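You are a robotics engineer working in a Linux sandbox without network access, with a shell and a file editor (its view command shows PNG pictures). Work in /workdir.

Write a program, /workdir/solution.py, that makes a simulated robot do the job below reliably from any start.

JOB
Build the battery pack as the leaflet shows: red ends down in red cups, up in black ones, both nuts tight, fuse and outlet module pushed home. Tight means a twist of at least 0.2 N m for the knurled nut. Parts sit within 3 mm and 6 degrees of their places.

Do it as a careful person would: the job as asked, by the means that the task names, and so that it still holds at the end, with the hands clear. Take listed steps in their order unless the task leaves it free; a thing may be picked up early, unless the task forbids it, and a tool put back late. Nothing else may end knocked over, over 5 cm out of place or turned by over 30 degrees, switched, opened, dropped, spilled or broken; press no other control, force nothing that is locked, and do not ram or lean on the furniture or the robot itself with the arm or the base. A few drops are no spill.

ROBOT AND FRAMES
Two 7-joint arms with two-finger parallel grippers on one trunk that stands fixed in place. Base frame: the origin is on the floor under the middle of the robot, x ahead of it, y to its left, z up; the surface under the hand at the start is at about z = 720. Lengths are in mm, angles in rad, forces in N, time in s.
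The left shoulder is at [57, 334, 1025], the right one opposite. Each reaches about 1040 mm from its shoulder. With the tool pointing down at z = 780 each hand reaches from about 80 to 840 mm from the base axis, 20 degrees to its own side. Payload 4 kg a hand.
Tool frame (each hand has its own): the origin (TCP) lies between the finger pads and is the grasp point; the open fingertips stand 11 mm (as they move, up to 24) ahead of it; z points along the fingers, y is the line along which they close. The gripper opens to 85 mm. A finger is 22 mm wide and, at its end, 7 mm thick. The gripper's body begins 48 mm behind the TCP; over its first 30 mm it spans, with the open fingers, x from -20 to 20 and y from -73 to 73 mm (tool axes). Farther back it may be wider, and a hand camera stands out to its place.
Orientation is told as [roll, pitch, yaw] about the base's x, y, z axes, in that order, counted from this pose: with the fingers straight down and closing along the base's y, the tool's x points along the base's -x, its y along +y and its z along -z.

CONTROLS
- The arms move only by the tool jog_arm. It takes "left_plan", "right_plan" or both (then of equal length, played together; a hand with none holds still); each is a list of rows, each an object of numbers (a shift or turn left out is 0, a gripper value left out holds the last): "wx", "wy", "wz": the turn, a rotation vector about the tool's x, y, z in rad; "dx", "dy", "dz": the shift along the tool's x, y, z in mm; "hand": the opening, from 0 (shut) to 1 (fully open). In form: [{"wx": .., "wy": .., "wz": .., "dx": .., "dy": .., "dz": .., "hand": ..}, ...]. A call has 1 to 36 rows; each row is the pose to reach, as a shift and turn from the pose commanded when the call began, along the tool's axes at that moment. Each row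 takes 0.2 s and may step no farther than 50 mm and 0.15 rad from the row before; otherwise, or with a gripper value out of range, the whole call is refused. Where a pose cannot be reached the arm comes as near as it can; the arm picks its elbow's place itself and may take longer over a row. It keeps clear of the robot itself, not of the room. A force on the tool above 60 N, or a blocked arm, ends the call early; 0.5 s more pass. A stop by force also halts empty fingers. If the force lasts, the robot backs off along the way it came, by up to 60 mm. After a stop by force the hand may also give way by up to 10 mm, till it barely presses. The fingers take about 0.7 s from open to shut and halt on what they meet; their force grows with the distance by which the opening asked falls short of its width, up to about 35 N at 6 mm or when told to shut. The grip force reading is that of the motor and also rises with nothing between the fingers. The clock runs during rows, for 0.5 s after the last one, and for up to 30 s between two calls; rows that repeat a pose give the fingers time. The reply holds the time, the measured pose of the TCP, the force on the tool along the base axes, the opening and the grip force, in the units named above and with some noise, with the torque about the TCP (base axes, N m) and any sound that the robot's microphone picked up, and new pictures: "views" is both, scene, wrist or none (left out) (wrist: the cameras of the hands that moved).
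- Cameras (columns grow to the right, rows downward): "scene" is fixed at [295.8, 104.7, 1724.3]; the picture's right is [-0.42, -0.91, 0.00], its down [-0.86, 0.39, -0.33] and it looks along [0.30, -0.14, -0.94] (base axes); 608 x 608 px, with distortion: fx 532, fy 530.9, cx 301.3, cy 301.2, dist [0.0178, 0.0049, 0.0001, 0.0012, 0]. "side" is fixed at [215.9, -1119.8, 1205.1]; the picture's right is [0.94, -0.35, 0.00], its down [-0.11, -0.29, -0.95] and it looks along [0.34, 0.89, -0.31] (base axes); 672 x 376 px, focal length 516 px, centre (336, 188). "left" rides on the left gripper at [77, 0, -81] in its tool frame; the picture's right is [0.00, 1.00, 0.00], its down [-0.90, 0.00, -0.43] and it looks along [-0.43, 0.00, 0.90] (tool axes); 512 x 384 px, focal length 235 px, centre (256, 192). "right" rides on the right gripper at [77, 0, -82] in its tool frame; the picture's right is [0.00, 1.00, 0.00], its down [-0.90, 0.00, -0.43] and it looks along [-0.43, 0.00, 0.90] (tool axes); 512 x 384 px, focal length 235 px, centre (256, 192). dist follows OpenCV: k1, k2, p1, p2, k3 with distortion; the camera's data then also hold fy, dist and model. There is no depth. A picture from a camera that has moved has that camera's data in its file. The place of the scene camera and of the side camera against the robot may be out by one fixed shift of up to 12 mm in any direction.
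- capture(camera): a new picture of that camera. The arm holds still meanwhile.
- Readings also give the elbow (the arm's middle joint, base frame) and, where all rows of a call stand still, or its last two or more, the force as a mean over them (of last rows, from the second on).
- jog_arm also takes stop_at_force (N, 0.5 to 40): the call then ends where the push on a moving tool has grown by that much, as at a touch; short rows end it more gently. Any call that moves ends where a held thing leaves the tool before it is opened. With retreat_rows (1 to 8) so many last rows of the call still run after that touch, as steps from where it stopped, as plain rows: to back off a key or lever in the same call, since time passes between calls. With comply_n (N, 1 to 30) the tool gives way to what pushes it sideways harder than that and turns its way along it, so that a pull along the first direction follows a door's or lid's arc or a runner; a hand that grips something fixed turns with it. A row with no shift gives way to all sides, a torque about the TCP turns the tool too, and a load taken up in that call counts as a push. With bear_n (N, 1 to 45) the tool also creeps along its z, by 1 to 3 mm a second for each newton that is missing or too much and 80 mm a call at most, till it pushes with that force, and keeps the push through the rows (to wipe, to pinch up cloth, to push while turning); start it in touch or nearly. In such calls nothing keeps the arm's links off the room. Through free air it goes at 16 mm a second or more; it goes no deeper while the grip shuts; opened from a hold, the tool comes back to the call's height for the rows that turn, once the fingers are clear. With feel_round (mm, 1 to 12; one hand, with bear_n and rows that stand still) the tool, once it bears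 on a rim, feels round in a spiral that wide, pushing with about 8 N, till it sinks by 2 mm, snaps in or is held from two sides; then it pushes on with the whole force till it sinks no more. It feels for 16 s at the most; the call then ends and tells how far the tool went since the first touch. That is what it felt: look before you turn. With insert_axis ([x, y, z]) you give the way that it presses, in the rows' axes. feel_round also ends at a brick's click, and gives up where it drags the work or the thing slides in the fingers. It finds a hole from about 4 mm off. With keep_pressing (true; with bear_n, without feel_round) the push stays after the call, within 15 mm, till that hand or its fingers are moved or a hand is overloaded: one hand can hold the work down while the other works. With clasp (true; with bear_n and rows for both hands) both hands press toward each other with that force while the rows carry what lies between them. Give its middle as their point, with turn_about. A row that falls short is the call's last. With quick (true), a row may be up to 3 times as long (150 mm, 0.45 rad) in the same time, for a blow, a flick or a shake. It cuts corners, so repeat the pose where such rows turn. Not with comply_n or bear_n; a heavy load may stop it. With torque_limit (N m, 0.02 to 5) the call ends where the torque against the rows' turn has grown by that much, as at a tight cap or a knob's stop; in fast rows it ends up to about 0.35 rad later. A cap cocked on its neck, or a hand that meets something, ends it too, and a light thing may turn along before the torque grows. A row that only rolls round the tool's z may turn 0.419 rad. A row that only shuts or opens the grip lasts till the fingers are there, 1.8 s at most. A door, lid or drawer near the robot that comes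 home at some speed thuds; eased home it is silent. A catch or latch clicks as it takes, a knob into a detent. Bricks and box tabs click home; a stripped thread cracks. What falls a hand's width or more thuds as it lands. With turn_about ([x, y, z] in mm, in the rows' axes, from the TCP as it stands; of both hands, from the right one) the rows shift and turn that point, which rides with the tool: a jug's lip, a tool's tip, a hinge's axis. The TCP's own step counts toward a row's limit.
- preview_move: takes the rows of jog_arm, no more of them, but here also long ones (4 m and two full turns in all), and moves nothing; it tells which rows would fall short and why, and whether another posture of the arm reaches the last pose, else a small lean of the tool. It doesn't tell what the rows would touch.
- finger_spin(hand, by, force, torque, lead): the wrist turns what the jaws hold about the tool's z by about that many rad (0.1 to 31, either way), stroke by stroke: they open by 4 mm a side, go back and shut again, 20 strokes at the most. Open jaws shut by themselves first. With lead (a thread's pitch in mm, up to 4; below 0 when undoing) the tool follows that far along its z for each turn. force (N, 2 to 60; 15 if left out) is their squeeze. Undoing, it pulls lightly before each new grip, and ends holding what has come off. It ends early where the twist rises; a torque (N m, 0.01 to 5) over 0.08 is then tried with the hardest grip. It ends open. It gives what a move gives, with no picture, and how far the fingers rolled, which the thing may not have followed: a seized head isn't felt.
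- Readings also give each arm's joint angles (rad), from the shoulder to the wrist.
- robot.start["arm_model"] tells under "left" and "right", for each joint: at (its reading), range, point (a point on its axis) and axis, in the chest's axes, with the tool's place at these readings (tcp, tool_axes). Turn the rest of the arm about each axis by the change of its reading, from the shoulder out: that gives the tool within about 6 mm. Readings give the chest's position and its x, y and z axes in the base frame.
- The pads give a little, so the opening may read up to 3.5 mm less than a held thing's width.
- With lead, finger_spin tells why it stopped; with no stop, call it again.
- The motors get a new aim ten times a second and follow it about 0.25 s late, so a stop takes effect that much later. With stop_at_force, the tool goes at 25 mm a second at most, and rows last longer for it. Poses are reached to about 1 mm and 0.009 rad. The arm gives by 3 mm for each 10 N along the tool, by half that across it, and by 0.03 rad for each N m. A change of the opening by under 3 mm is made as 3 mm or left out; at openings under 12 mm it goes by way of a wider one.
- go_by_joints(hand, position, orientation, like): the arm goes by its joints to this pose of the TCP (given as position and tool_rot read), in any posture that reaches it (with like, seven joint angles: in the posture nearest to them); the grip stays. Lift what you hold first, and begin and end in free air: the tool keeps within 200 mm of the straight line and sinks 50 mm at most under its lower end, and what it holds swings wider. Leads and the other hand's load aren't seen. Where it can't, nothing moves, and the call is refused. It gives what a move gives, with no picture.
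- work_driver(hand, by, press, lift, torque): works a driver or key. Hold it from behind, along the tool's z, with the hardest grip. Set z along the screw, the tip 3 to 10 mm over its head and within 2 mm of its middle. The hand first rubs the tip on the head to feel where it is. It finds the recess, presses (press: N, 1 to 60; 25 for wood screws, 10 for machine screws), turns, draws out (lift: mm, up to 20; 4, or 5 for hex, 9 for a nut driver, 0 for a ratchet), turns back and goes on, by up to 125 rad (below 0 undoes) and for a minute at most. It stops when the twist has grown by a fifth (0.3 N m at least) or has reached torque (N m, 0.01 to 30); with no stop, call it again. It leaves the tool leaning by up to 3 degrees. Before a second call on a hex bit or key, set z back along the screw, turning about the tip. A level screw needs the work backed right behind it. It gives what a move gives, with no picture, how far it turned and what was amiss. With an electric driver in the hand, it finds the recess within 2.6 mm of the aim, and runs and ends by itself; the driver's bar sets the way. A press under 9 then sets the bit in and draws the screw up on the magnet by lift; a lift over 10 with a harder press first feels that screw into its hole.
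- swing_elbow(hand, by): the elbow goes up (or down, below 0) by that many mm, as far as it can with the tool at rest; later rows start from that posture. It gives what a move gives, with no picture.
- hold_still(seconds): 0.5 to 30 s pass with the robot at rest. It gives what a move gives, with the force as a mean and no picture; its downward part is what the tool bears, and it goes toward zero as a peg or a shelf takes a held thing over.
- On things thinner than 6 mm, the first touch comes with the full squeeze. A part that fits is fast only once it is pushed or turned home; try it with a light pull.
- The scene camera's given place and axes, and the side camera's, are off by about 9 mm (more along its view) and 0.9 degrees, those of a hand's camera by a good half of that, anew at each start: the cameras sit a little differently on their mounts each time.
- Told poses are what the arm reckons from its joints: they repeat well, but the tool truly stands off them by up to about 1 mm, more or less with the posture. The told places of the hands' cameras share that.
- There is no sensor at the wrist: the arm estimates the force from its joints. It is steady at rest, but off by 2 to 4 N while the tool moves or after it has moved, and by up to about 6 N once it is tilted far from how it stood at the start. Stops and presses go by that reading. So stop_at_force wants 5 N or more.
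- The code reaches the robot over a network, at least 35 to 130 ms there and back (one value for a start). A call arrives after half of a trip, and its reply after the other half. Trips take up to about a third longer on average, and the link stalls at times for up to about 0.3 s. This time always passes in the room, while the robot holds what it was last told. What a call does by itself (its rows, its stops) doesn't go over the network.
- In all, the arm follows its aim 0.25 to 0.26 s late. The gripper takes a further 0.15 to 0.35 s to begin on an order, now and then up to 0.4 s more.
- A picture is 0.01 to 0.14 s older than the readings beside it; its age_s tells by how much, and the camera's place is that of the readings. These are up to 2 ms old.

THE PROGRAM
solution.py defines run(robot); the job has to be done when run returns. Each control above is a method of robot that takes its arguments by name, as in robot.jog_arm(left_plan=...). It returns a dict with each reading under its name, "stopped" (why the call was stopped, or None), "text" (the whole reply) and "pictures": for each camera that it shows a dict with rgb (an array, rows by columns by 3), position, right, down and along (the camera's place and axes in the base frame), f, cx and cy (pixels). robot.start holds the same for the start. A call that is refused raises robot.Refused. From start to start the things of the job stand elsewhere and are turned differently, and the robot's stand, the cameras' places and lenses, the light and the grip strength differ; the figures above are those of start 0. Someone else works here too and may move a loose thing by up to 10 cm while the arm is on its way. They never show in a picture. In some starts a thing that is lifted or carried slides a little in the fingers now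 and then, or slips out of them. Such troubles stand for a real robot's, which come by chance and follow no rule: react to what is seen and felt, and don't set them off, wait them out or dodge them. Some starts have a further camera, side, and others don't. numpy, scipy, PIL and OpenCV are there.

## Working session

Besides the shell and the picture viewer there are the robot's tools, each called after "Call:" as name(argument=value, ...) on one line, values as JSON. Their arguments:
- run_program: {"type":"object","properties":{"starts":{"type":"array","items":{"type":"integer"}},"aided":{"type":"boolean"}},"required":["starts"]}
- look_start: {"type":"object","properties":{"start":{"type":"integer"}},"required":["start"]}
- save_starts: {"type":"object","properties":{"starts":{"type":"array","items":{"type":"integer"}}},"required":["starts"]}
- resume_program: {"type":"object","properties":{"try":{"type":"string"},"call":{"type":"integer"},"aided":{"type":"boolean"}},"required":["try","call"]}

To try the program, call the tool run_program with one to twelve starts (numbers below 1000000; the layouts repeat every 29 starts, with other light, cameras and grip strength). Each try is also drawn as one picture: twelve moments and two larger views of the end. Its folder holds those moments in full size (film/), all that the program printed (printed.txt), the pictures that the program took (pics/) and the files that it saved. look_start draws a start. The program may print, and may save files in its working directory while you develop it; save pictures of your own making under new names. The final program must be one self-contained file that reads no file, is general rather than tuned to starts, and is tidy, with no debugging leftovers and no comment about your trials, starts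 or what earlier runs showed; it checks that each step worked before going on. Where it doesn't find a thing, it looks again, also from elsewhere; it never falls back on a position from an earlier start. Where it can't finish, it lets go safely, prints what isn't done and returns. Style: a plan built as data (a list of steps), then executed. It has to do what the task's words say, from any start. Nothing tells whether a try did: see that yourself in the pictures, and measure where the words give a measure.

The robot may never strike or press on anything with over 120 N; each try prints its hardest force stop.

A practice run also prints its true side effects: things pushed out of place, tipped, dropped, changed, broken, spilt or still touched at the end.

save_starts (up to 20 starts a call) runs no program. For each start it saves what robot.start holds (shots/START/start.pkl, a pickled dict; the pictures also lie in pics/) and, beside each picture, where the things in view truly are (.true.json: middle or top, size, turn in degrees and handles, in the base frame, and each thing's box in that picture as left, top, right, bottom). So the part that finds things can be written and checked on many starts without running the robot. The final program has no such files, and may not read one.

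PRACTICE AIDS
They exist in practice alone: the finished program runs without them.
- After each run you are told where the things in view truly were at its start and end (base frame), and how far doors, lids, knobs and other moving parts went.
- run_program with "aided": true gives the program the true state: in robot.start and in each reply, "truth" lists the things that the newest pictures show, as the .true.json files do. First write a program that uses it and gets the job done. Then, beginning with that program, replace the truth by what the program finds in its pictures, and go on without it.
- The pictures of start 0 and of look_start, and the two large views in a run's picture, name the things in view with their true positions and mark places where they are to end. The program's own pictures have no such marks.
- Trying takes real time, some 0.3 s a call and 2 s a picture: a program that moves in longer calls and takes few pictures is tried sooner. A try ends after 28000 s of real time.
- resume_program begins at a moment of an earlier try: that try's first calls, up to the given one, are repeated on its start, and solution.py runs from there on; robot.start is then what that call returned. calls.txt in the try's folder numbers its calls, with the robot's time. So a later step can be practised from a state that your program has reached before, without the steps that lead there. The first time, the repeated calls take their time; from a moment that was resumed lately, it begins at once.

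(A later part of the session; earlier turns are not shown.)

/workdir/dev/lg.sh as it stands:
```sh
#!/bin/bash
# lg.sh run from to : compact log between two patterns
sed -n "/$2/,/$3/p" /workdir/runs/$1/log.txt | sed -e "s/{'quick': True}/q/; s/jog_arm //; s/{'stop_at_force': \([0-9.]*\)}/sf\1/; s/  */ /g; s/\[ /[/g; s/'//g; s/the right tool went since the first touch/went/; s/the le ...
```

```bash
cd /workdir; dev/lg.sh 018_start55 "STEP cell 3" "STEP cell 4" 230 | grep -v "  *miss" | head -120
```

```text
STEP cell 3, red end down t139 call 99
 MOVE fetch left cost 3.0 [634.1 264. 802.8] z [-0. 0. -1.] y [-0.01 -1. -0. ] 18.0 1.5s
 #101 t144.3 q L [632.4 263.2 835.8] r8 e[-1.2 -0.8 -0.3]/0.32 F[0.6 -0.4 -0.1] o38.0 q7 0.0 E[365 268 1308]
 v36 follow cell merit 0.67 moved [0.3 -0.12 0. ] 0.99 err [-0.01 -0. -0.13]
 #103 t147.2 sf10 L [634.1 263.9 802.6] r5 e[-0.3 0. -0.1]/0.33 F[-0.9 -0.1 -0.2] o38.0
 #104 t148.6 L [634.7 264.5 802.9] r1 e[0.3 0.6 0.2]/0.33 F[-0.7 -0.5 -0.4] o18.4
 MOVE pass left cost 3.0 [588.5 38.3 903.5] z [0.04 -0.99 -0.09] y [0.91 0. 0.4 ] 18.0 0.0s
 #106 t150.2 q L [634.6 264.5 870.8] r3 e[0.2 0.6 0.6]/0.33 F[-0.2 -0.1 -1.8] o18.4 q7 0.0 E[354 272 1320] R [491.3 -361.6 955.6] r3 e[0.1 0.2 -1.3]/0.31 F[0.2 -0.6 1.9] o34.8 q7 0.4 E[226 -426 1399]
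 #107 t152.1 q L [623.4 212.5 902.4] r3 e[-0.8 -1.2 -1.6]/0.32 F[-0.1 1.4 -0.4] o18.0 q7 -0.1 E[340 311 1338] R [532. -253.7 934.4] r3 e[-0.5 -0.8 -0.6]/0.14 F[1.5 -1.6 1.7] o34.8 q7 0.2 E[296 -465 1347]
 #108 t154.3 q L [609. 139. 904.4] r3 e[0.1 0.5 0.4]/0.26 F[-0.6 0.6 -1.8] o18.0 q7 -0.1 E[359 366 1319] R [573.6 -144.3 913.2] r3 e[-0.1 -0.3 0.2]/0.13 F[1.6 -2.7 1.6] o34.8 q7 -0.1 E[384 -488 1243]
 #109 t155.3 swing_elbow {hand: right, by: 300} R [573.6 -144.2 913.3] F[1.1 -2.9 1.3] o34.8 q7 -0.0 E[389 -468 1248]
 #110 t156.6 q L [593.5 63.4 903.6] r3 e[-0.1 0.1 -0.4]/0.11 F[0. 1.6 -0.5] o18.0 q7 -0.1 E[411 415 1241] R [587.2 -107.8 905.1] r3 e[-0.3 -0.1 -0.6]/0.17 F[1.8 -3.1 2.9] o34.8 q7 -0.1 E[417 -467 1201]
 #111 t157.8 swing_elbow {hand: left, by: 300} L [593.5 63.3 903.8] F[-0.8 1.6 -1.1] o18.0 q7 -0.0 E[414 375 1248]
 #112 t158.9 swing_elbow {hand: right, by: 300} R [587.1 -107.3 905.6] F[1.7 -3.4 2.6] o34.8 q7 -0.1 E[423 -438 1209]
 #113 t160.1 q L [588.9 38. 903.1] r2 e[0.4 -0.2 -0.3]/0.33 F[0.4 2.5 -0.2] o18.0 q7 -0.1 E[434 382 1211] R [588. -108.1 905.6] r2 e[0.5 -0.4 -0.1]/0.16 F[1.9 -2.8 2.4] o34.8 q7 -0.1 E[423 -438 1208]
 v37 load cell merit 0.49 off [-0.23 -0.11 -0.09 0.32] far 0.54 [-1.7 -0.08 1.68 3.1 ]
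 #116 t161.4 R [589.5 -62.2 899.8] r2 e[0.2 -0.1 -0.5]/0.39 F[2.1 -3.9 1.6] o34.8
 #117 t163.0 sf10 R [590.4 -38. 898.9] r4 e[0. 0.2 0.6]/0.39 F[1.3 -4. 1.5] o34.8
 offered moved [0.47 0.02 -0.52]
 #119 t164.3 R [590.5 -38.3 898.9] r1 e[0.1 -0.1 0.6]/0.30 F[1.5 -3.6 2. ] o18.0
 #120 t165.5 L [588.7 37.9 903.4] r1 e[0.1 -0.2 0.1]/0.41 F[0.6 2.8 -0.4] o30.0
 #121 t166.6 L [585.4 108.1 910.3] r3 e[-0.5 0.3 0.3]/0.48 F[-0.7 2.4 0.3] o30.0
 MOVE seat right cost 0.3 [737.7 -30.7 812.1] z [0.05 0.2 -0.98] y [0.97 -0.26 -0. ] None 0.0s
DROP cell row 13 of 15 [738. -31. 890.]
 #123 t168.8 q L [545.7 215.8 930.3] r3 e[0.7 -0.7 -0.7]/0.12 F[-0.4 1.7 -1.4] o30.0 q7 0.2 E[341 414 1327] R [613.1 -37.1 905.4] r3 e[0.1 -0. 0.5]/0.18 F[1.8 -3.2 1.6] o18.0 q7 0.2 E[416 -379 1244]
 #124 t169.9 q L [505.3 325.7 951.8] r3 e[1. 0.6 -0.1]/0.43 F[-0.8 -1.1 -0.7] o30.0 q7 0.4 E[262 391 1389] R [647.4 -35.2 905. ] r3 e[0.4 0.1 0.1]/0.15 F[0.9 -1.9 3.1] o18.0 q7 0.4 E[395 -334 1280]
 #125 t171.3 q L [463.5 433.9 973.4] r3 e[-0.1 0.1 0.5]/0.14 F[1. 0.2 -1.1] o30.0 q7 0.7 E[204 366 1419] R [681.3 -33.2 905.3] r3 e[0.3 0.4 0.4]/0.21 F[-0.7 -1.5 1.6] o18.0 q7 0.6 E[386 -280 1286]
 #126 t174.5 q L [449.6 471.1 979.9] r9 e[-0.4 1.1 0. ]/0.29 F[0.3 -0.1 -1.8] o30.0 q7 0.8 E[189 360 1424] R [737.3 -31. 890.6] r9 e[-0.4 -0.3 0.3]/0.20 F[0. -1. 1.5] o42.8 q7 1.0 E[425 -196 1186]
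!! cell 3, red end down: test drop
 #127 t175.7 R [737.5 -31.6 938.9] r3 e[-0. -0.8 -1.5]/0.34 F[-0.9 -0.3 -1.1] o42.8
 #129 t179.0 q L [555.6 326.7 948.4] r13 e[-0.3 0.6 -0.2]/0.31 F[-0.7 2.4 -1.1] o85.2 q7 2.9 E[274 390 1382] R [600.3 -55.1 942.1] r13 e[-0.4 -0.4 1.1]/0.23 F[-0.8 -0.1 0.3] o85.2 q7 1.9 E[315 -185 1326]
 #130 t180.3 swing_elbow {hand: left, by: 300} L [555.6 326.7 948.9] F[-0.5 1.6 -1. ] o85.2 q7 3.1 E[271 358 1388]
 #134 t183.2 q L [602.2 48.7 941.8] r5 e[1.4 1.4 -0.4]/0.12 F[-1.2 -0.1 -1.7] o85.2 q7 2.1 E[286 116 1308] R [554.2 -334.1 947.2] r5 e[0.1 0.2 -0.4]/0.23 F[-0.6 0.2 0. ] o85.2 q7 2.6 E[295 -497 1332]
 #135 t185.7 swing_elbow {hand: right, by: 300} R [554.3 -334. 947.4] F[-1.8 -0.3 0.2] o85.2 q7 3.1 E[270 -365 1388]
 #139 t190.1 q L [709.4 117.2 954.8] r14 e[0.2 -1.1 -0.6]/0.10 F[-1.7 0.7 1. ] o85.2 q7 0.7 E[289 132 1317] R [728.5 -345.3 954.9] r14 e[-0.1 0.3 -0.4]/0.13 F[-2.3 -0.1 0.4] o85.2 q7 0.4 E[317 -271 1353]
 #143 t191.9 q L [726.1 333.2 955.8] r4 e[-0.4 -0.9 0.4]/0.41 F[-0.5 -0.9 -1.1] o85.2 q7 0.6 E[328 189 1317] R [712.1 -128.6 954.9] r4 e[0.2 0.2 -0.4]/0.46 F[-1.2 0.3 2.5] o85.2 q7 0.5 E[301 -210 1349]
 #147 t194.0 q L [555.6 243.9 957.3] r6 e[-0.5 -0.2 -0.2]/0.37 F[-0.1 0.3 -0.3] o85.2 q7 0.5 E[184 141 1380] R [689.9 -130. 948.5] r6 e[-0.8 -1. 0.9]/0.35 F[-1.5 0.3 1.6] o85.2 q7 1.3 E[387 -214 1263]
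 #151 t196.6 q L [689.3 121.9 948.1] r8 e[0.3 0.9 -0.5]/0.46 F[-1.4 0.7 -0.6] o85.2 q7 1.4 E[380 168 1245] R [557.5 -255.7 956.7] r8 e[-0.7 -0.1 -0.5]/0.43 F[-3.4 0. 1.5] o85.2 q7 0.1 E[187 -242 1416]
 #155 t229.1 q L [697.9 410.5 948.7] r8 e[-1.1 -0.4 0.1]/0.30 F[-0.8 -1.1 -2.5] o85.2 q7 1.9 E[402 305 1269] R [621.8 -19.6 947. ] r8 e[1.1 -0.5 -0.6]/0.25 F[-1.3 0.6 0.8] o85.2 q7 1.1 E[341 -157 1286]
 #159 t231.5 q L [619.4 10.6 948.8] r7 e[0.4 -0.3 0.2]/0.64 F[0.3 0.4 -2. ] o85.2 q7 1.3 E[318 102 1267] R [700.5 -418.1 947.5] r7 e[-0.2 1. -0.1]/0.34 F[-2. 1.9 -0.3] o85.2 q7 1.8 E[392 -364 1281]
 #163 t233.5 q L [736.3 116.9 947.5] r5 e[0.7 0.6 0.6]/0.23 F[-0.3 -0.5 -0.7] o85.2 q7 0.9 E[309 138 1305] R [734.9 -412.7 947.1] r5 e[-0.1 -0.1 0.2]/0.29 F[-2.1 0.4 -0.3] o85.2 q7 0.9 E[346 -305 1332]
 #164 t235.0 q L [782.4 157.7 945.8] r4 e[0.2 -0.9 -0.4]/0.19 F[-1.7 1.9 0. ] o85.2 q7 0.8 E[325 166 1307] R [763.1 -407.7 946.3] r4 e[0.5 -0. -0.1]/0.34 F[-2.7 1.9 0.3] o85.2 q7 0.2 E[329 -260 1341]
 #168 t237.4 q L [761.8 393.6 945.2] r4 e[0.9 -1.8 -1. ]/0.13 F[-0.2 1. 1.3] o85.2 q7 0.5 E[341 186 1303] R [784.6 -171.2 945.4] r4 e[-0.2 -1.7 -1. ]/0.40 F[-1.8 0.9 -0.1] o85.2 q7 0.6 E[333 -243 1332]
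 #172 t239.9 q L [595.6 466.7 958.1] r4 e[0. -0.3 0.2]/0.15 F[0. -1. 0.6] o85.2 q7 0.3 E[313 212 1340] R [583.6 -93.5 956. ] r4 e[-0.5 -1.6 0.2]/0.29 F[-0.5 -0.1 0.5] o85.2 q7 0.3 E[253 -194 1373]
 #176 t242.9 q L [581.7 81.2 956.7] r6 e[0.1 -0.1 0.2]/0.12 F[0.3 0.6 -1.6] o85.2 q7 0.6 E[231 111 1341] R [597.4 -476.7 956.5] r6 e[0.9 2.9 -0.8]/0.23 F[-1.6 0.5 -0.4] o85.2 q7 0.1 E[282 -285 1379]
 MOVE fetch left cost 3.5 [539.1 223.8 802.8] z [-0. 0. -1.] y [-0.27 -0.96 -0. ] 18.0 1.1s
 #180 t274.5 q L [538.4 224.4 836.5] r3 e[-0.7 0.6 -0.4]/0.24 F[-0.2 -0.8 -0.6] o38.0 q7 0.7 E[290 124 1310]
 v64 follow cell merit 0.72 moved [0.03 0.32 0. ] 4.30 err [0. 0.01 -0.08]
 #182 t276.7 sf10 L [539.2 223.9 802.5] r5 e[0. -0.3 -0.2]/0.19 F[-0.7 0.1 -0.1] o38.0
 #183 t278.0 L [539.2 223.9 802.6] r1 e[0. -0.3 -0.1]/0.19 F[-0.7 0.2 0.1] o18.4
 MOVE pass left cost 3.5 [588.4 138. 903.6] z [0.04 -0.99 -0.09] y [0.78 -0.03 0.63] 18.0 0.0s
 #185 t280.0 q L [539.4 223.9 842. ] r2 e[0.2 -0.3 -0.4]/0.19 F[-1.5 0.5 -1.1] o18.4 q7 0.7 E[289 125 1312] R [594.3 -374.4 944.8] r2 e[-0.9 -1.9 -0.4]/0.50 F[-1.8 -0.4 0.8] o34.0 q7 0.0 E[281 -307 1382]
 #186 t281.0 q L [545.3 214.7 884.7] r2 e[0.7 0.1 0.3]/0.18 F[-1.1 1.6 -2.6] o18.4 q7 0.6 E[286 161 1337] R [593. -270.1 934.3] r2 e[0. -1.8 0.3]/0.43 F[-0.3 -2.1 0.5] o34.0 q7 0.0 E[302 -320 1369]
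 #187 t282.8 q L [555.8 195.4 889.4] r2 e[0.2 -0. 0.2]/0.46 F[-0.8 1.7 -0.4] o18.4 q7 0.6 E[320 208 1332] R [590.5 -165. 923.4] r2 e[-0.3 -1. 0.7]/0.30 F[1.1 -1.5 0.7] o34.0 q7 0.0 E[347 -335 1332]
 #188 t283.9 q L [566.6 176.1 893.9] r2 e[0.1 -0.1 -0.1]/0.36 F[-0.7 1. -1.9] o18.4 q7 0.5 E[363 256 1307] R [588.9 -60.2 912.6] r2 e[0.3 -0.4 1.2]/0.31 F[1. -3.5 0.7] o34.0 q7 -0.0 E[406 -333 1265]
 #189 t285.8 q L [582.8 147.4 901.3] r3 e[-0.1 -0.1 0.1]/0.28 F[-0.7 3. -0.6] o18.4 q7 0.3 E[427 320 1231] R [586.7 -6.9 905.8] r3 e[-0.8 0.8 0. ]/0.23 F[2.8 -3.2 0.5] o34.0 q7 -0.0 E[435 -326 1216]
 #190 t286.6 q L [587.9 138.3 903.5] r1 e[-0.5 0.4 -0.1]/0.23 F[0.1 3.7 -0.2] o18.4 q7 0.2 E[439 363 1204] R [588. -7.6 905.9] r1 e[0.5 0.1 0.1]/0.18 F[2.4 -3.5 0.6] o34.0 q7 -0.0 E[435 -326 1216]
 v65 load cell merit 0.57 off [0.25 0.1 0.02 0.36] 
 #193 t288.0 R [589.7 38.5 900.5] r2 e[0.2 0.1 -0.4]/0.14 F[1.1 -4.4 1.1] o34.0
 #194 t289.6 sf10 R [590.1 62.2 898.4] r3 e[-0.2 -0.1 -0.3]/0.17 F[1.6 -4.5 2.5] o34.0
 offered moved [-0.56 0.66 0.03]
 #196 t290.9 R [589.8 62.7 898.7] r1 e[-0.5 0.4 0. ]/0.17 F[1.9 -4.4 2.8] o18.4
 #197 t292.0 L [587.8 138. 903.6] r1 e[-0.4 -0.1 0.1]/0.13 F[0.4 3.7 -0.2] o30.0
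 #198 t293.2 L [585.3 207.2 910. ] r3 e[-0. -0.5 -0.2]/0.13 F[0.3 2.2 -0.6] o30.0
 MOVE seat right cost 0.8 [737.4 -29.4 812.3] z [0.05 0.2 -0.98] y [0.97 -0.26 -0. ] None 0.0s
 #200 t294.8 q L [540.3 295.2 933.8] r3 e[0.1 0.2 0.4]/0.13 F[-0.1 2.1 -0.5] o30.0 q7 0.5 E[354 401 1318] R [612.9 48.1 904.6] r3 e[-0.1 -0.1 0.2]/0.34 F[2.4 -1.8 0.2] o18.4 q7 0.1 E[413 -272 1246]
 #201 t296.0 q L [494.8 382.4 956.6] r3 e[-0.3 -0.1 -0. ]/0.38 F[-0.9 1.6 -1.7] o30.0 q7 0.8 E[275 358 1386] R [647.1 27.3 904.5] r3 e[0.2 0.2 0.1]/0.35 F[-0.6 -1.2 0.4] o18.4 q7 0.4 E[387 -242 1274]
 #202 t297.6 q L [450.1 470. 980.2] r5 e[0.1 -0. 0.3]/0.16 F[-1.3 0.2 -1.1] o30.0 q7 0.9 E[202 325 1421] R [704.3 -8.7 904.4] r5 e[0.9 -0.5 0. ]/0.13 F[0.1 0.5 0.1] o18.4 q7 0.8 E[385 -197 1256]
 #203 t299.8 q L [450. 469.9 979.2] r4 e[-0. -0.1 -0.7]/0.16 F[-1.1 0.1 -0.5] o30.0 q7 0.9 E[203 326 1420] R [736.8 -29.1 889.5] r4 e[-0.6 0.3 -1. ]/0.27 F[-0.3 0.3 0. ] o18.4 q7 1.1 E[419 -179 1184]
 v68 load cell merit 0.33 off [-0.1 -0.68 -0.05 0.24] 
 v68 follow base merit 0.45 moved [-0.41 0.44 0. ] 0.07 err [0.25 0.01 -0.54]
 #205 t301.7 R [740.6 -29.8 835.9] r5 e[3. -0.7 8.4]/0.88 F[1.6 0. 10. ] o18.4
 v69 load cell merit 0.08 off [0.17 0.05 0.06 -0.04] 
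!! cell 3, red end down: the cell may have slid in the fingers
 #207 t303.9 R [738.2 -29.3 878.2] r3 e[-2.4 0.5 -7.7]/0.86 F[-1. 0.5 0. ] o18.4
 #209 t305.6 q L [488.5 362.9 957.7] r2 e[-0. -0.3 -0. ]/0.18 F[-1.6 0.8 -0.7] o84.8 q7 1.3 E[223 343 1413] R [725.6 -28.2 900.7] r2 e[0.5 0.1 0.6]/0.33 F[-0.2 0.1 -0.1] o18.4 q7 0.9 E[409 -168 1196]
 #210 t306.7 q L [527.2 255.9 936. ] r2 e[0.2 -0.5 0.2]/0.49 F[-1.8 1.1 0.1] o84.8 q7 1.8 E[266 372 1390] R [698.7 -26.5 915.2] r2 e[-0.1 -0.3 0.1]/0.33 F[-0.7 1. 0. ] o18.4 q7 0.5 E[386 -150 1221]
 #211 t308.0 q L [564.9 149.7 914.5] r2 e[-0.7 0. 0.6]/0.41 F[-2.6 2.5 0. ] o84.8 q7 2.3 E[325 475 1318] R [672.1 -24.4 929.9] r2 e[-0.4 -0.3 -0.2]/0.23 F[-1.3 -0.6 0.9] o18.4 q7 0.1 E[359 -126 1239]
 #212 t309.1 swing_elbow {hand: left, by: 300} L [564.9 149.8 914.3] F[-2.2 1.7 -0.7] o84.8 q7 2.4 E[329 452 1324]
 #213 t311.4 q L [585.1 96.3 902.9] r4 e[0.3 0. -0.1]/0.33 F[-1.8 2. 0.3] o84.8 q7 2.7 E[368 504 1252] R [620. -20.4 958.6] r4 e[0. -0.4 -1.4]/0.33 F[-1.4 0.3 0.3] o18.4 q7 -0.7 E[312 -89 1261]
 #214 t313.2 swing_elbow {hand: left, by: 300} L [584.6 95.8 903.1] F[-1.2 2.5 0.4] o84.8 q7 2.7 E[384 385 1288]
 v70 EXAM cell merit 0.13 off [0.18 0.08 0.09 -0.13] far 0.34 [0.32 0. -1.31 -12.14]
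 MOVE seat right cost 3.8 [737.8 -32.1 809.9] z [-0. 0.41 -0.91] y [1. 0. -0.] None 0.0s
 #218 t315.3 q L [546. 203.4 924.8] r2 e[-0.1 0.7 -0.3]/0.34 F[-0.5 1.4 -0.7] o84.8 q7 2.2 E[311 340 1362] R [643.8 -23. 945.6] r2 e[0.2 -0.5 0. ]/0.17 F[-1.8 0.3 0.3] o18.4 q7 -0.4 E[343 -142 1273]
 #219 t316.4 q L [508.3 310.1 947. ] r2 e[0.6 0.5 -0. ]/0.36 F[-1.1 0.6 -1.9] o84.8 q7 1.7 E[259 315 1395] R [666.6 -25. 931. ] r2 e[-0.5 -0.1 -0.7]/0.23 F[-1.5 0. -0.2] o18.4 q7 -0.0 E[377 -194 1266]
 #220 t317.4 q L [469. 417.1 969.1] r2 e[-0.2 0.6 0.1]/0.50 F[-0.3 1.2 -0.7] o84.8 q7 1.3 E[231 296 1408] R [690.3 -27.2 917.8] r2 e[-0.4 0.1 -0. ]/0.25 F[-1. -0.9 1.6] o18.4 q7 0.3 E[411 -245 1241]
 #221 t319.9 q L [450.9 469.7 979.7] r5 e[0.9 -0.3 -0.3]/0.33 F[-0.4 -0.7 -1.5] o84.8 q7 1.1 E[227 284 1408] R [737.2 -31.7 887.7] r5 e[-0.6 0.4 -0.4]/0.18 F[-0.3 -0.6 0.5] o18.4 q7 1.2 E[452 -288 1172]
 v72 load cell merit 0.11 off [0.01 0.01 -0.02 0.06] far 0.29 [0.53 -0.05 -0.24 1.06]
 v72 follow base merit 0.51 moved [-0.19 0.06 0. ] 0.09 err [0.78 -0. -0.78]
 #223 t321.8 R [743.8 -35. 838.2] r5 e[6.2 -2.6 13.6]/1.41 F[2.2 -3.8 14.9] o18.4
 v73 load cell merit 0.15 off [0.26 -0.01 0.07 -0.03] 
 v73 follow base merit 0.39 moved [0.03 0.15 0. ] 0.10 err [0.86 0.04 -0.86]
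 #225 t323.3 R [741.4 -32.7 824.9] r3 e[3.8 -0. 0.4]/1.36 F[11.3 -1.4 12.8] o18.8
 v74 load cell merit 0.06 off [0.05 0.13 0.01 0.06] far 0.17 [2.09 -0.42 2.99 -5. ]
 v74 follow base merit 0.41 moved [-0.79 0.41 0. ] 0.20 err [0.9 0.07 -0.89]
 #227 t324.8 R [737.5 -31.6 824.3] r3 e[0.9 0.4 -0.2]/0.24 F[13.4 -0.7 10.9] o19.2
 v75 load cell merit 0.05 off [0.05 0.24 0.01 0.03] far 0.23 [1.02 -0.68 4.7 -5.49]
 v75 follow base merit 0.41 moved [-4.77 -0.36 0. ] 0.03 err [0.84 0.01 -0.82]
 #229 t326.3 R [728.3 -29.8 822. ] r3 e[-3.5 2.5 -2.6]/0.78 F[9. 1. 9.9] o18.8
 v76 load cell merit 0.04 off [0.15 -0.1 0.05 -0.06] far 0.12 [1. -0.31 7.43 1.19]
 v76 follow base merit 0.15 moved [-5.45 -1.8 0. ] 0.91 err [0.08 -0.01 -0.07]
!! cell 3, red end down: the base is not where it was
 #231 t327.9 R [722.1 -30.4 861.6] r3 e[-6.2 -0.6 -10.4]/2.00 F[0.1 -1.7 -0.2] o18.4
 #233 t329.2 q L [487.9 363.5 958.1] r2 e[0.1 -0.3 -0.6]/0.38 F[-0.8 0.6 -0.4] o84.8 q7 1.4 E[241 306 1404] R [722.3 -29.3 890.7] r2 e[0.2 1.1 0. ]/0.00 F[0.1 -1.1 0.1] o18.4 q7 1.2 E[451 -285 1174]
 #234 t330.3 q L [525. 256.9 937.3] r2 e[-0.2 -0.7 -0.3]/0.43 F[-0.8 1.3 -1.3] o84.8 q7 1.9 E[279 327 1384] R [702.1 -28.4 904.3] r2 e[0.4 -0.1 -0.2]/0.28 F[1.1 -0.1 0.3] o18.4 q7 0.8 E[425 -253 1219]
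 #235 t331.6 q L [563.2 152.2 916.6] r2 e[0.6 0.7 0.2]/0.14 F[-0.4 1.9 0.6] o84.8 q7 2.4 E[340 377 1336] R [680.4 -26.2 918.8] r2 e[-0.9 0. 0.4]/0.15 F[0.6 -1.5 0.6] o18.4 q7 0.4 E[395 -207 1248]
 #236 t333.6 q L [581.9 98.9 905.8] r6 e[0.6 0.5 -0. ]/0.10 F[-0.8 2.5 0.2] o84.8 q7 2.7 E[378 412 1287] R [620.3 -19.7 959.4] r6 e[0.3 0.3 -0.6]/0.28 F[-1.6 0. -0.2] o18.4 q7 -0.9 E[325 -127 1281]
 v77 EXAM cell merit 0.08 off [0. 0.13 -0.01 0.01] far 0.34 [1.93 0.02 -0.88 -19.1 ]
 #240 t335.9 q L [571.1 175.9 923.2] r4 e[-0.2 0.2 0.2]/0.20 F[0.8 0.5 -0.1] o84.8 q7 2.8 E[296 360 1372] R [614.9 -41.3 954.4] r4 e[0.7 -0. 0.4]/0.40 F[-1. -0.2 -0.5] o18.4 q7 -0.2 E[344 -202 1308]
 #241 t337.5 q L [561.8 253.7 939.6] r4 e[0.8 0.9 -0.6]/0.17 F[-1.7 -0.7 -0.6] o84.8 q7 3.0 E[266 318 1391] R [608.3 -62.7 948.7] r4 e[0.1 -0. 0.5]/0.38 F[-1.3 0.3 0.8] o18.4 q7 0.6 E[350 -237 1315]
 #242 t339.1 q L [555.4 290.8 948.3] r5 e[-0.5 -0.5 -0.5]/0.28 F[0. -1.2 -0.8] o84.8 q7 3.1 E[271 322 1389] R [601.1 -89.4 941.3] r5 e[0.4 0.1 0.3]/0.39 F[-1.3 -0.4 -0.2] o18.4 q7 1.6 E[356 -277 1319]
 #243 t340.7 swing_elbow {hand: right, by: 300} R [600.7 -89.6 940.8] F[-2.1 0.2 -0.5] o18.4 q7 1.8 E[327 -233 1335]
 #244 t342.2 R [600.8 -89.6 940.9] r1 e[0.1 0. 0.1]/0.00 F[-2.2 0.4 0.1] o84.8
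 > {heard: thud} 
 #248 t346.5 q L [600.1 12.1 942.4] r16 e[-0.7 -0.4 0. ]/0.45 F[-0.5 0.4 -0.9] o84.8 q7 2.1 E[283 86 1285] R [570.7 -268.1 944.8] r16 e[-0.1 0.3 -0.4]/0.17 F[0. 0.2 -0.6] o84.8 q7 -1.0 E[274 -216 1369]
 #249 t349.0 q L [600.5 12.6 942.6] r9 e[-0.3 0.1 0.2]/0.26 F[-1.2 0.4 -0.8] o84.8 q7 2.1 E[282 84 1285] R [554.3 -369.8 947.5] r9 e[0.2 -0.8 -0.1]/0.24 F[-2.1 2.2 1.5] o85.2 q7 -2.5 E[309 -190 1334]
 #253 t352.8 q L [709. 83.3 956. ] r14 e[-0.2 -0.3 0.5]/0.16 F[0.2 1.5 0. ] o84.8 q7 0.7 E[284 99 1296] R [728.4 -379.7 953.8] r14 e[-0.2 0.6 -1.5]/0.45 F[-1.2 -0.4 0.2] o84.8 q7 0.1 E[311 -363 1361]
 #257 t355.4 q L [726.6 298.1 956.4] r4 e[0.1 -1.2 0.9]/0.11 F[0.2 1.4 -0.9] o84.8 q7 0.6 E[324 152 1300] R [712.9 -164.3 956.2] r4 e[1. -0.8 0.9]/0.27 F[-0.6 0.4 0.6] o85.2 q7 0.2 E[318 -308 1357]
 #261 t358.3 q L [555.3 209.9 957.6] r6 e[-0.8 0.6 -0. ]/0.02 F[-0.8 -1.3 -0.7] o84.8 q7 0.5 E[176 102 1359] R [691.7 -163.9 947.5] r6 e[1. -0.2 -0.1]/0.42 F[-0.4 -0.7 -0.4] o85.2 q7 1.2 E[401 -283 1267]
 #265 t361.1 q L [689.1 87. 948.4] r8 e[0.1 0.8 -0.4]/0.22 F[0.1 1.2 -1.4] o84.8 q7 1.4 E[384 150 1225] R [558.7 -290.5 957.4] r8 e[0.5 -0.2 0.2]/0.29 F[-1.1 1. 0.5] o85.2 q7 -0.1 E[194 -321 1424]
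```

View /workdir/runs/018_start55/film.png

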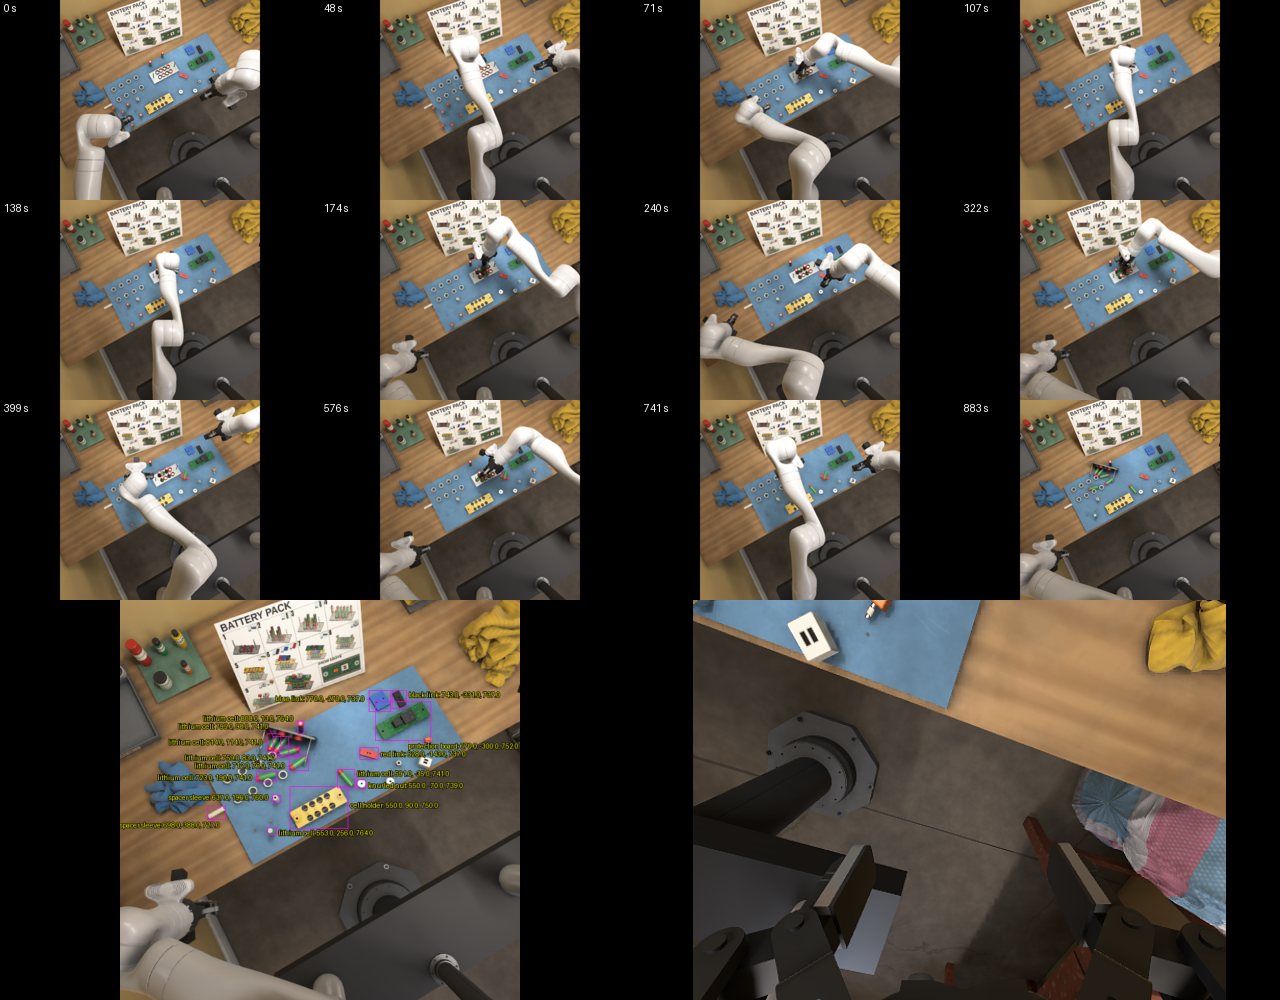

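```bash
cd /workdir; grep -n "STOCK" runs/018_start55/log.txt | cut -c1-700; python - <<'E'
import cv2,numpy as np
ims=[cv2.imread('runs/018_start55/g%03d.jpg'%k) for k in (68,69,72,74)]
ims=[cv2.resize(i,(768,576)) for i in ims]
cv2.imwrite('v/m.jpg',np.vstack([np.hstack(ims[:2]),np.hstack(ims[2:])]))
E
```

```text
11:STOCK missing [] hold[550  90 752] boar[ 670 -300  752] red [ 635 -142  737] blue[ 770 -270  737] blac[ 743 -331  737] cell[822 -85 764] cell[634 264 764] cell[608 312 764] cell[808  13 764] cell[658 352 764] cell[537 350 764] cell[512 298 764] cell[539 224 764] fuse[ 563 -335  740]/90 slee[637 196 760] nut[550 -70 740] outl[ 511 -284  747] slee[698 388 728]/90 nut[ 511 -155  740]
172:STOCK missing ['cell'] hold[550  90 752] boar[ 670 -300  752] red [ 635 -142  737] blue[ 770 -270  737] blac[ 743 -331  737] cell[808  13 764] cell[512 298 764] cell[539 224 764] fuse[ 564 -334  740]/90 slee[637 196 760] nut[550 -70 740] outl[ 511 -284  747] slee[698 388 728]/90 nut[ 511 -155  740]
251:STOCK missing [] hold[550  90 752] boar[ 670 -300  752] red [ 628 -143  737] blue[ 770 -270  737] blac[ 743 -331  737] cell[808  13 764] cell[512 298 764] fuse[ 563 -335  740]/90 slee[637 196 760] nut[550 -70 740] outl[ 511 -284  747] slee[698 389 728]/90 nut[ 511 -155  740] cell[ 630 -148  751]/91
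272:STOCK missing [] hold[550  90 752] boar[ 670 -300  752] red [ 628 -143  737] blue[ 769 -270  737] blac[ 742 -331  737] cell[808  13 764] cell[512 298 764] fuse[ 563 -335  740]/90 slee[637 196 760] nut[550 -70 740] outl[ 511 -284  747] slee[698 388 728]/90 nut[ 511 -155  740] cell[ 630 -148  751]/90 cell[688  -2 786]/27
296:STOCK missing ['cell'] hold[550  90 752] boar[ 670 -300  752] red [ 628 -143  737] blue[ 770 -270  737] blac[ 743 -331  737] cell[808  13 764] cell[512 298 764] fuse[ 564 -335  740]/90 slee[637 196 760] nut[550 -70 740] outl[ 511 -284  747] slee[698 389 728]/90 nut[ 511 -155  740] cell[ 630 -148  751]/91
356:STOCK missing [] hold[550  90 752] boar[ 670 -300  752] red [ 628 -143  737] blue[ 770 -270  737] blac[ 742 -331  737] cell[808  13 764] fuse[ 563 -335  740]/90 slee[637 196 760] nut[550 -70 740] outl[ 511 -284  747] slee[698 388 728]/90 nut[ 511 -155  740] cell[ 630 -148  751]/91 cell[591 -35 741]/90 cell[695  -6 748]/90
367:STOCK missing [] hold[550  90 752] boar[ 670 -300  752] red [ 628 -143  737] blue[ 770 -270  737] blac[ 743 -331  737] cell[808  13 764] fuse[ 564 -335  740]/90 slee[637 196 760] nut[550 -70 740] outl[ 511 -284  747] slee[698 388 728]/90 nut[ 511 -155  740] cell[ 630 -148  751]/91 cell[591 -34 741]/90 cell[695  -6 763]/90
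394:STOCK missing [] hold[550  90 752] boar[ 670 -300  752] red [ 628 -143  737] blue[ 770 -270  737] blac[ 743 -331  737] cell[808  13 764] fuse[ 564 -335  740]/90 slee[637 196 760] nut[550 -70 740] outl[ 511 -284  747] slee[698 388 728]/90 nut[ 511 -155  740] cell[ 630 -148  751]/91 cell[591 -34 741]/90 cell[758  81 741]/90
449:STOCK missing [] hold[550  90 752] boar[ 670 -299  752] red [ 628 -143  737] blue[ 770 -270  737] blac[ 743 -330  737] cell[808  13 764] fuse[ 564 -334  740]/90 slee[637 196 760] nut[550 -70 740] outl[ 511 -283  747] slee[698 388 728]/90 nut[ 511 -155  740] cell[591 -34 741]/90 cell[760  84 741]/90
```

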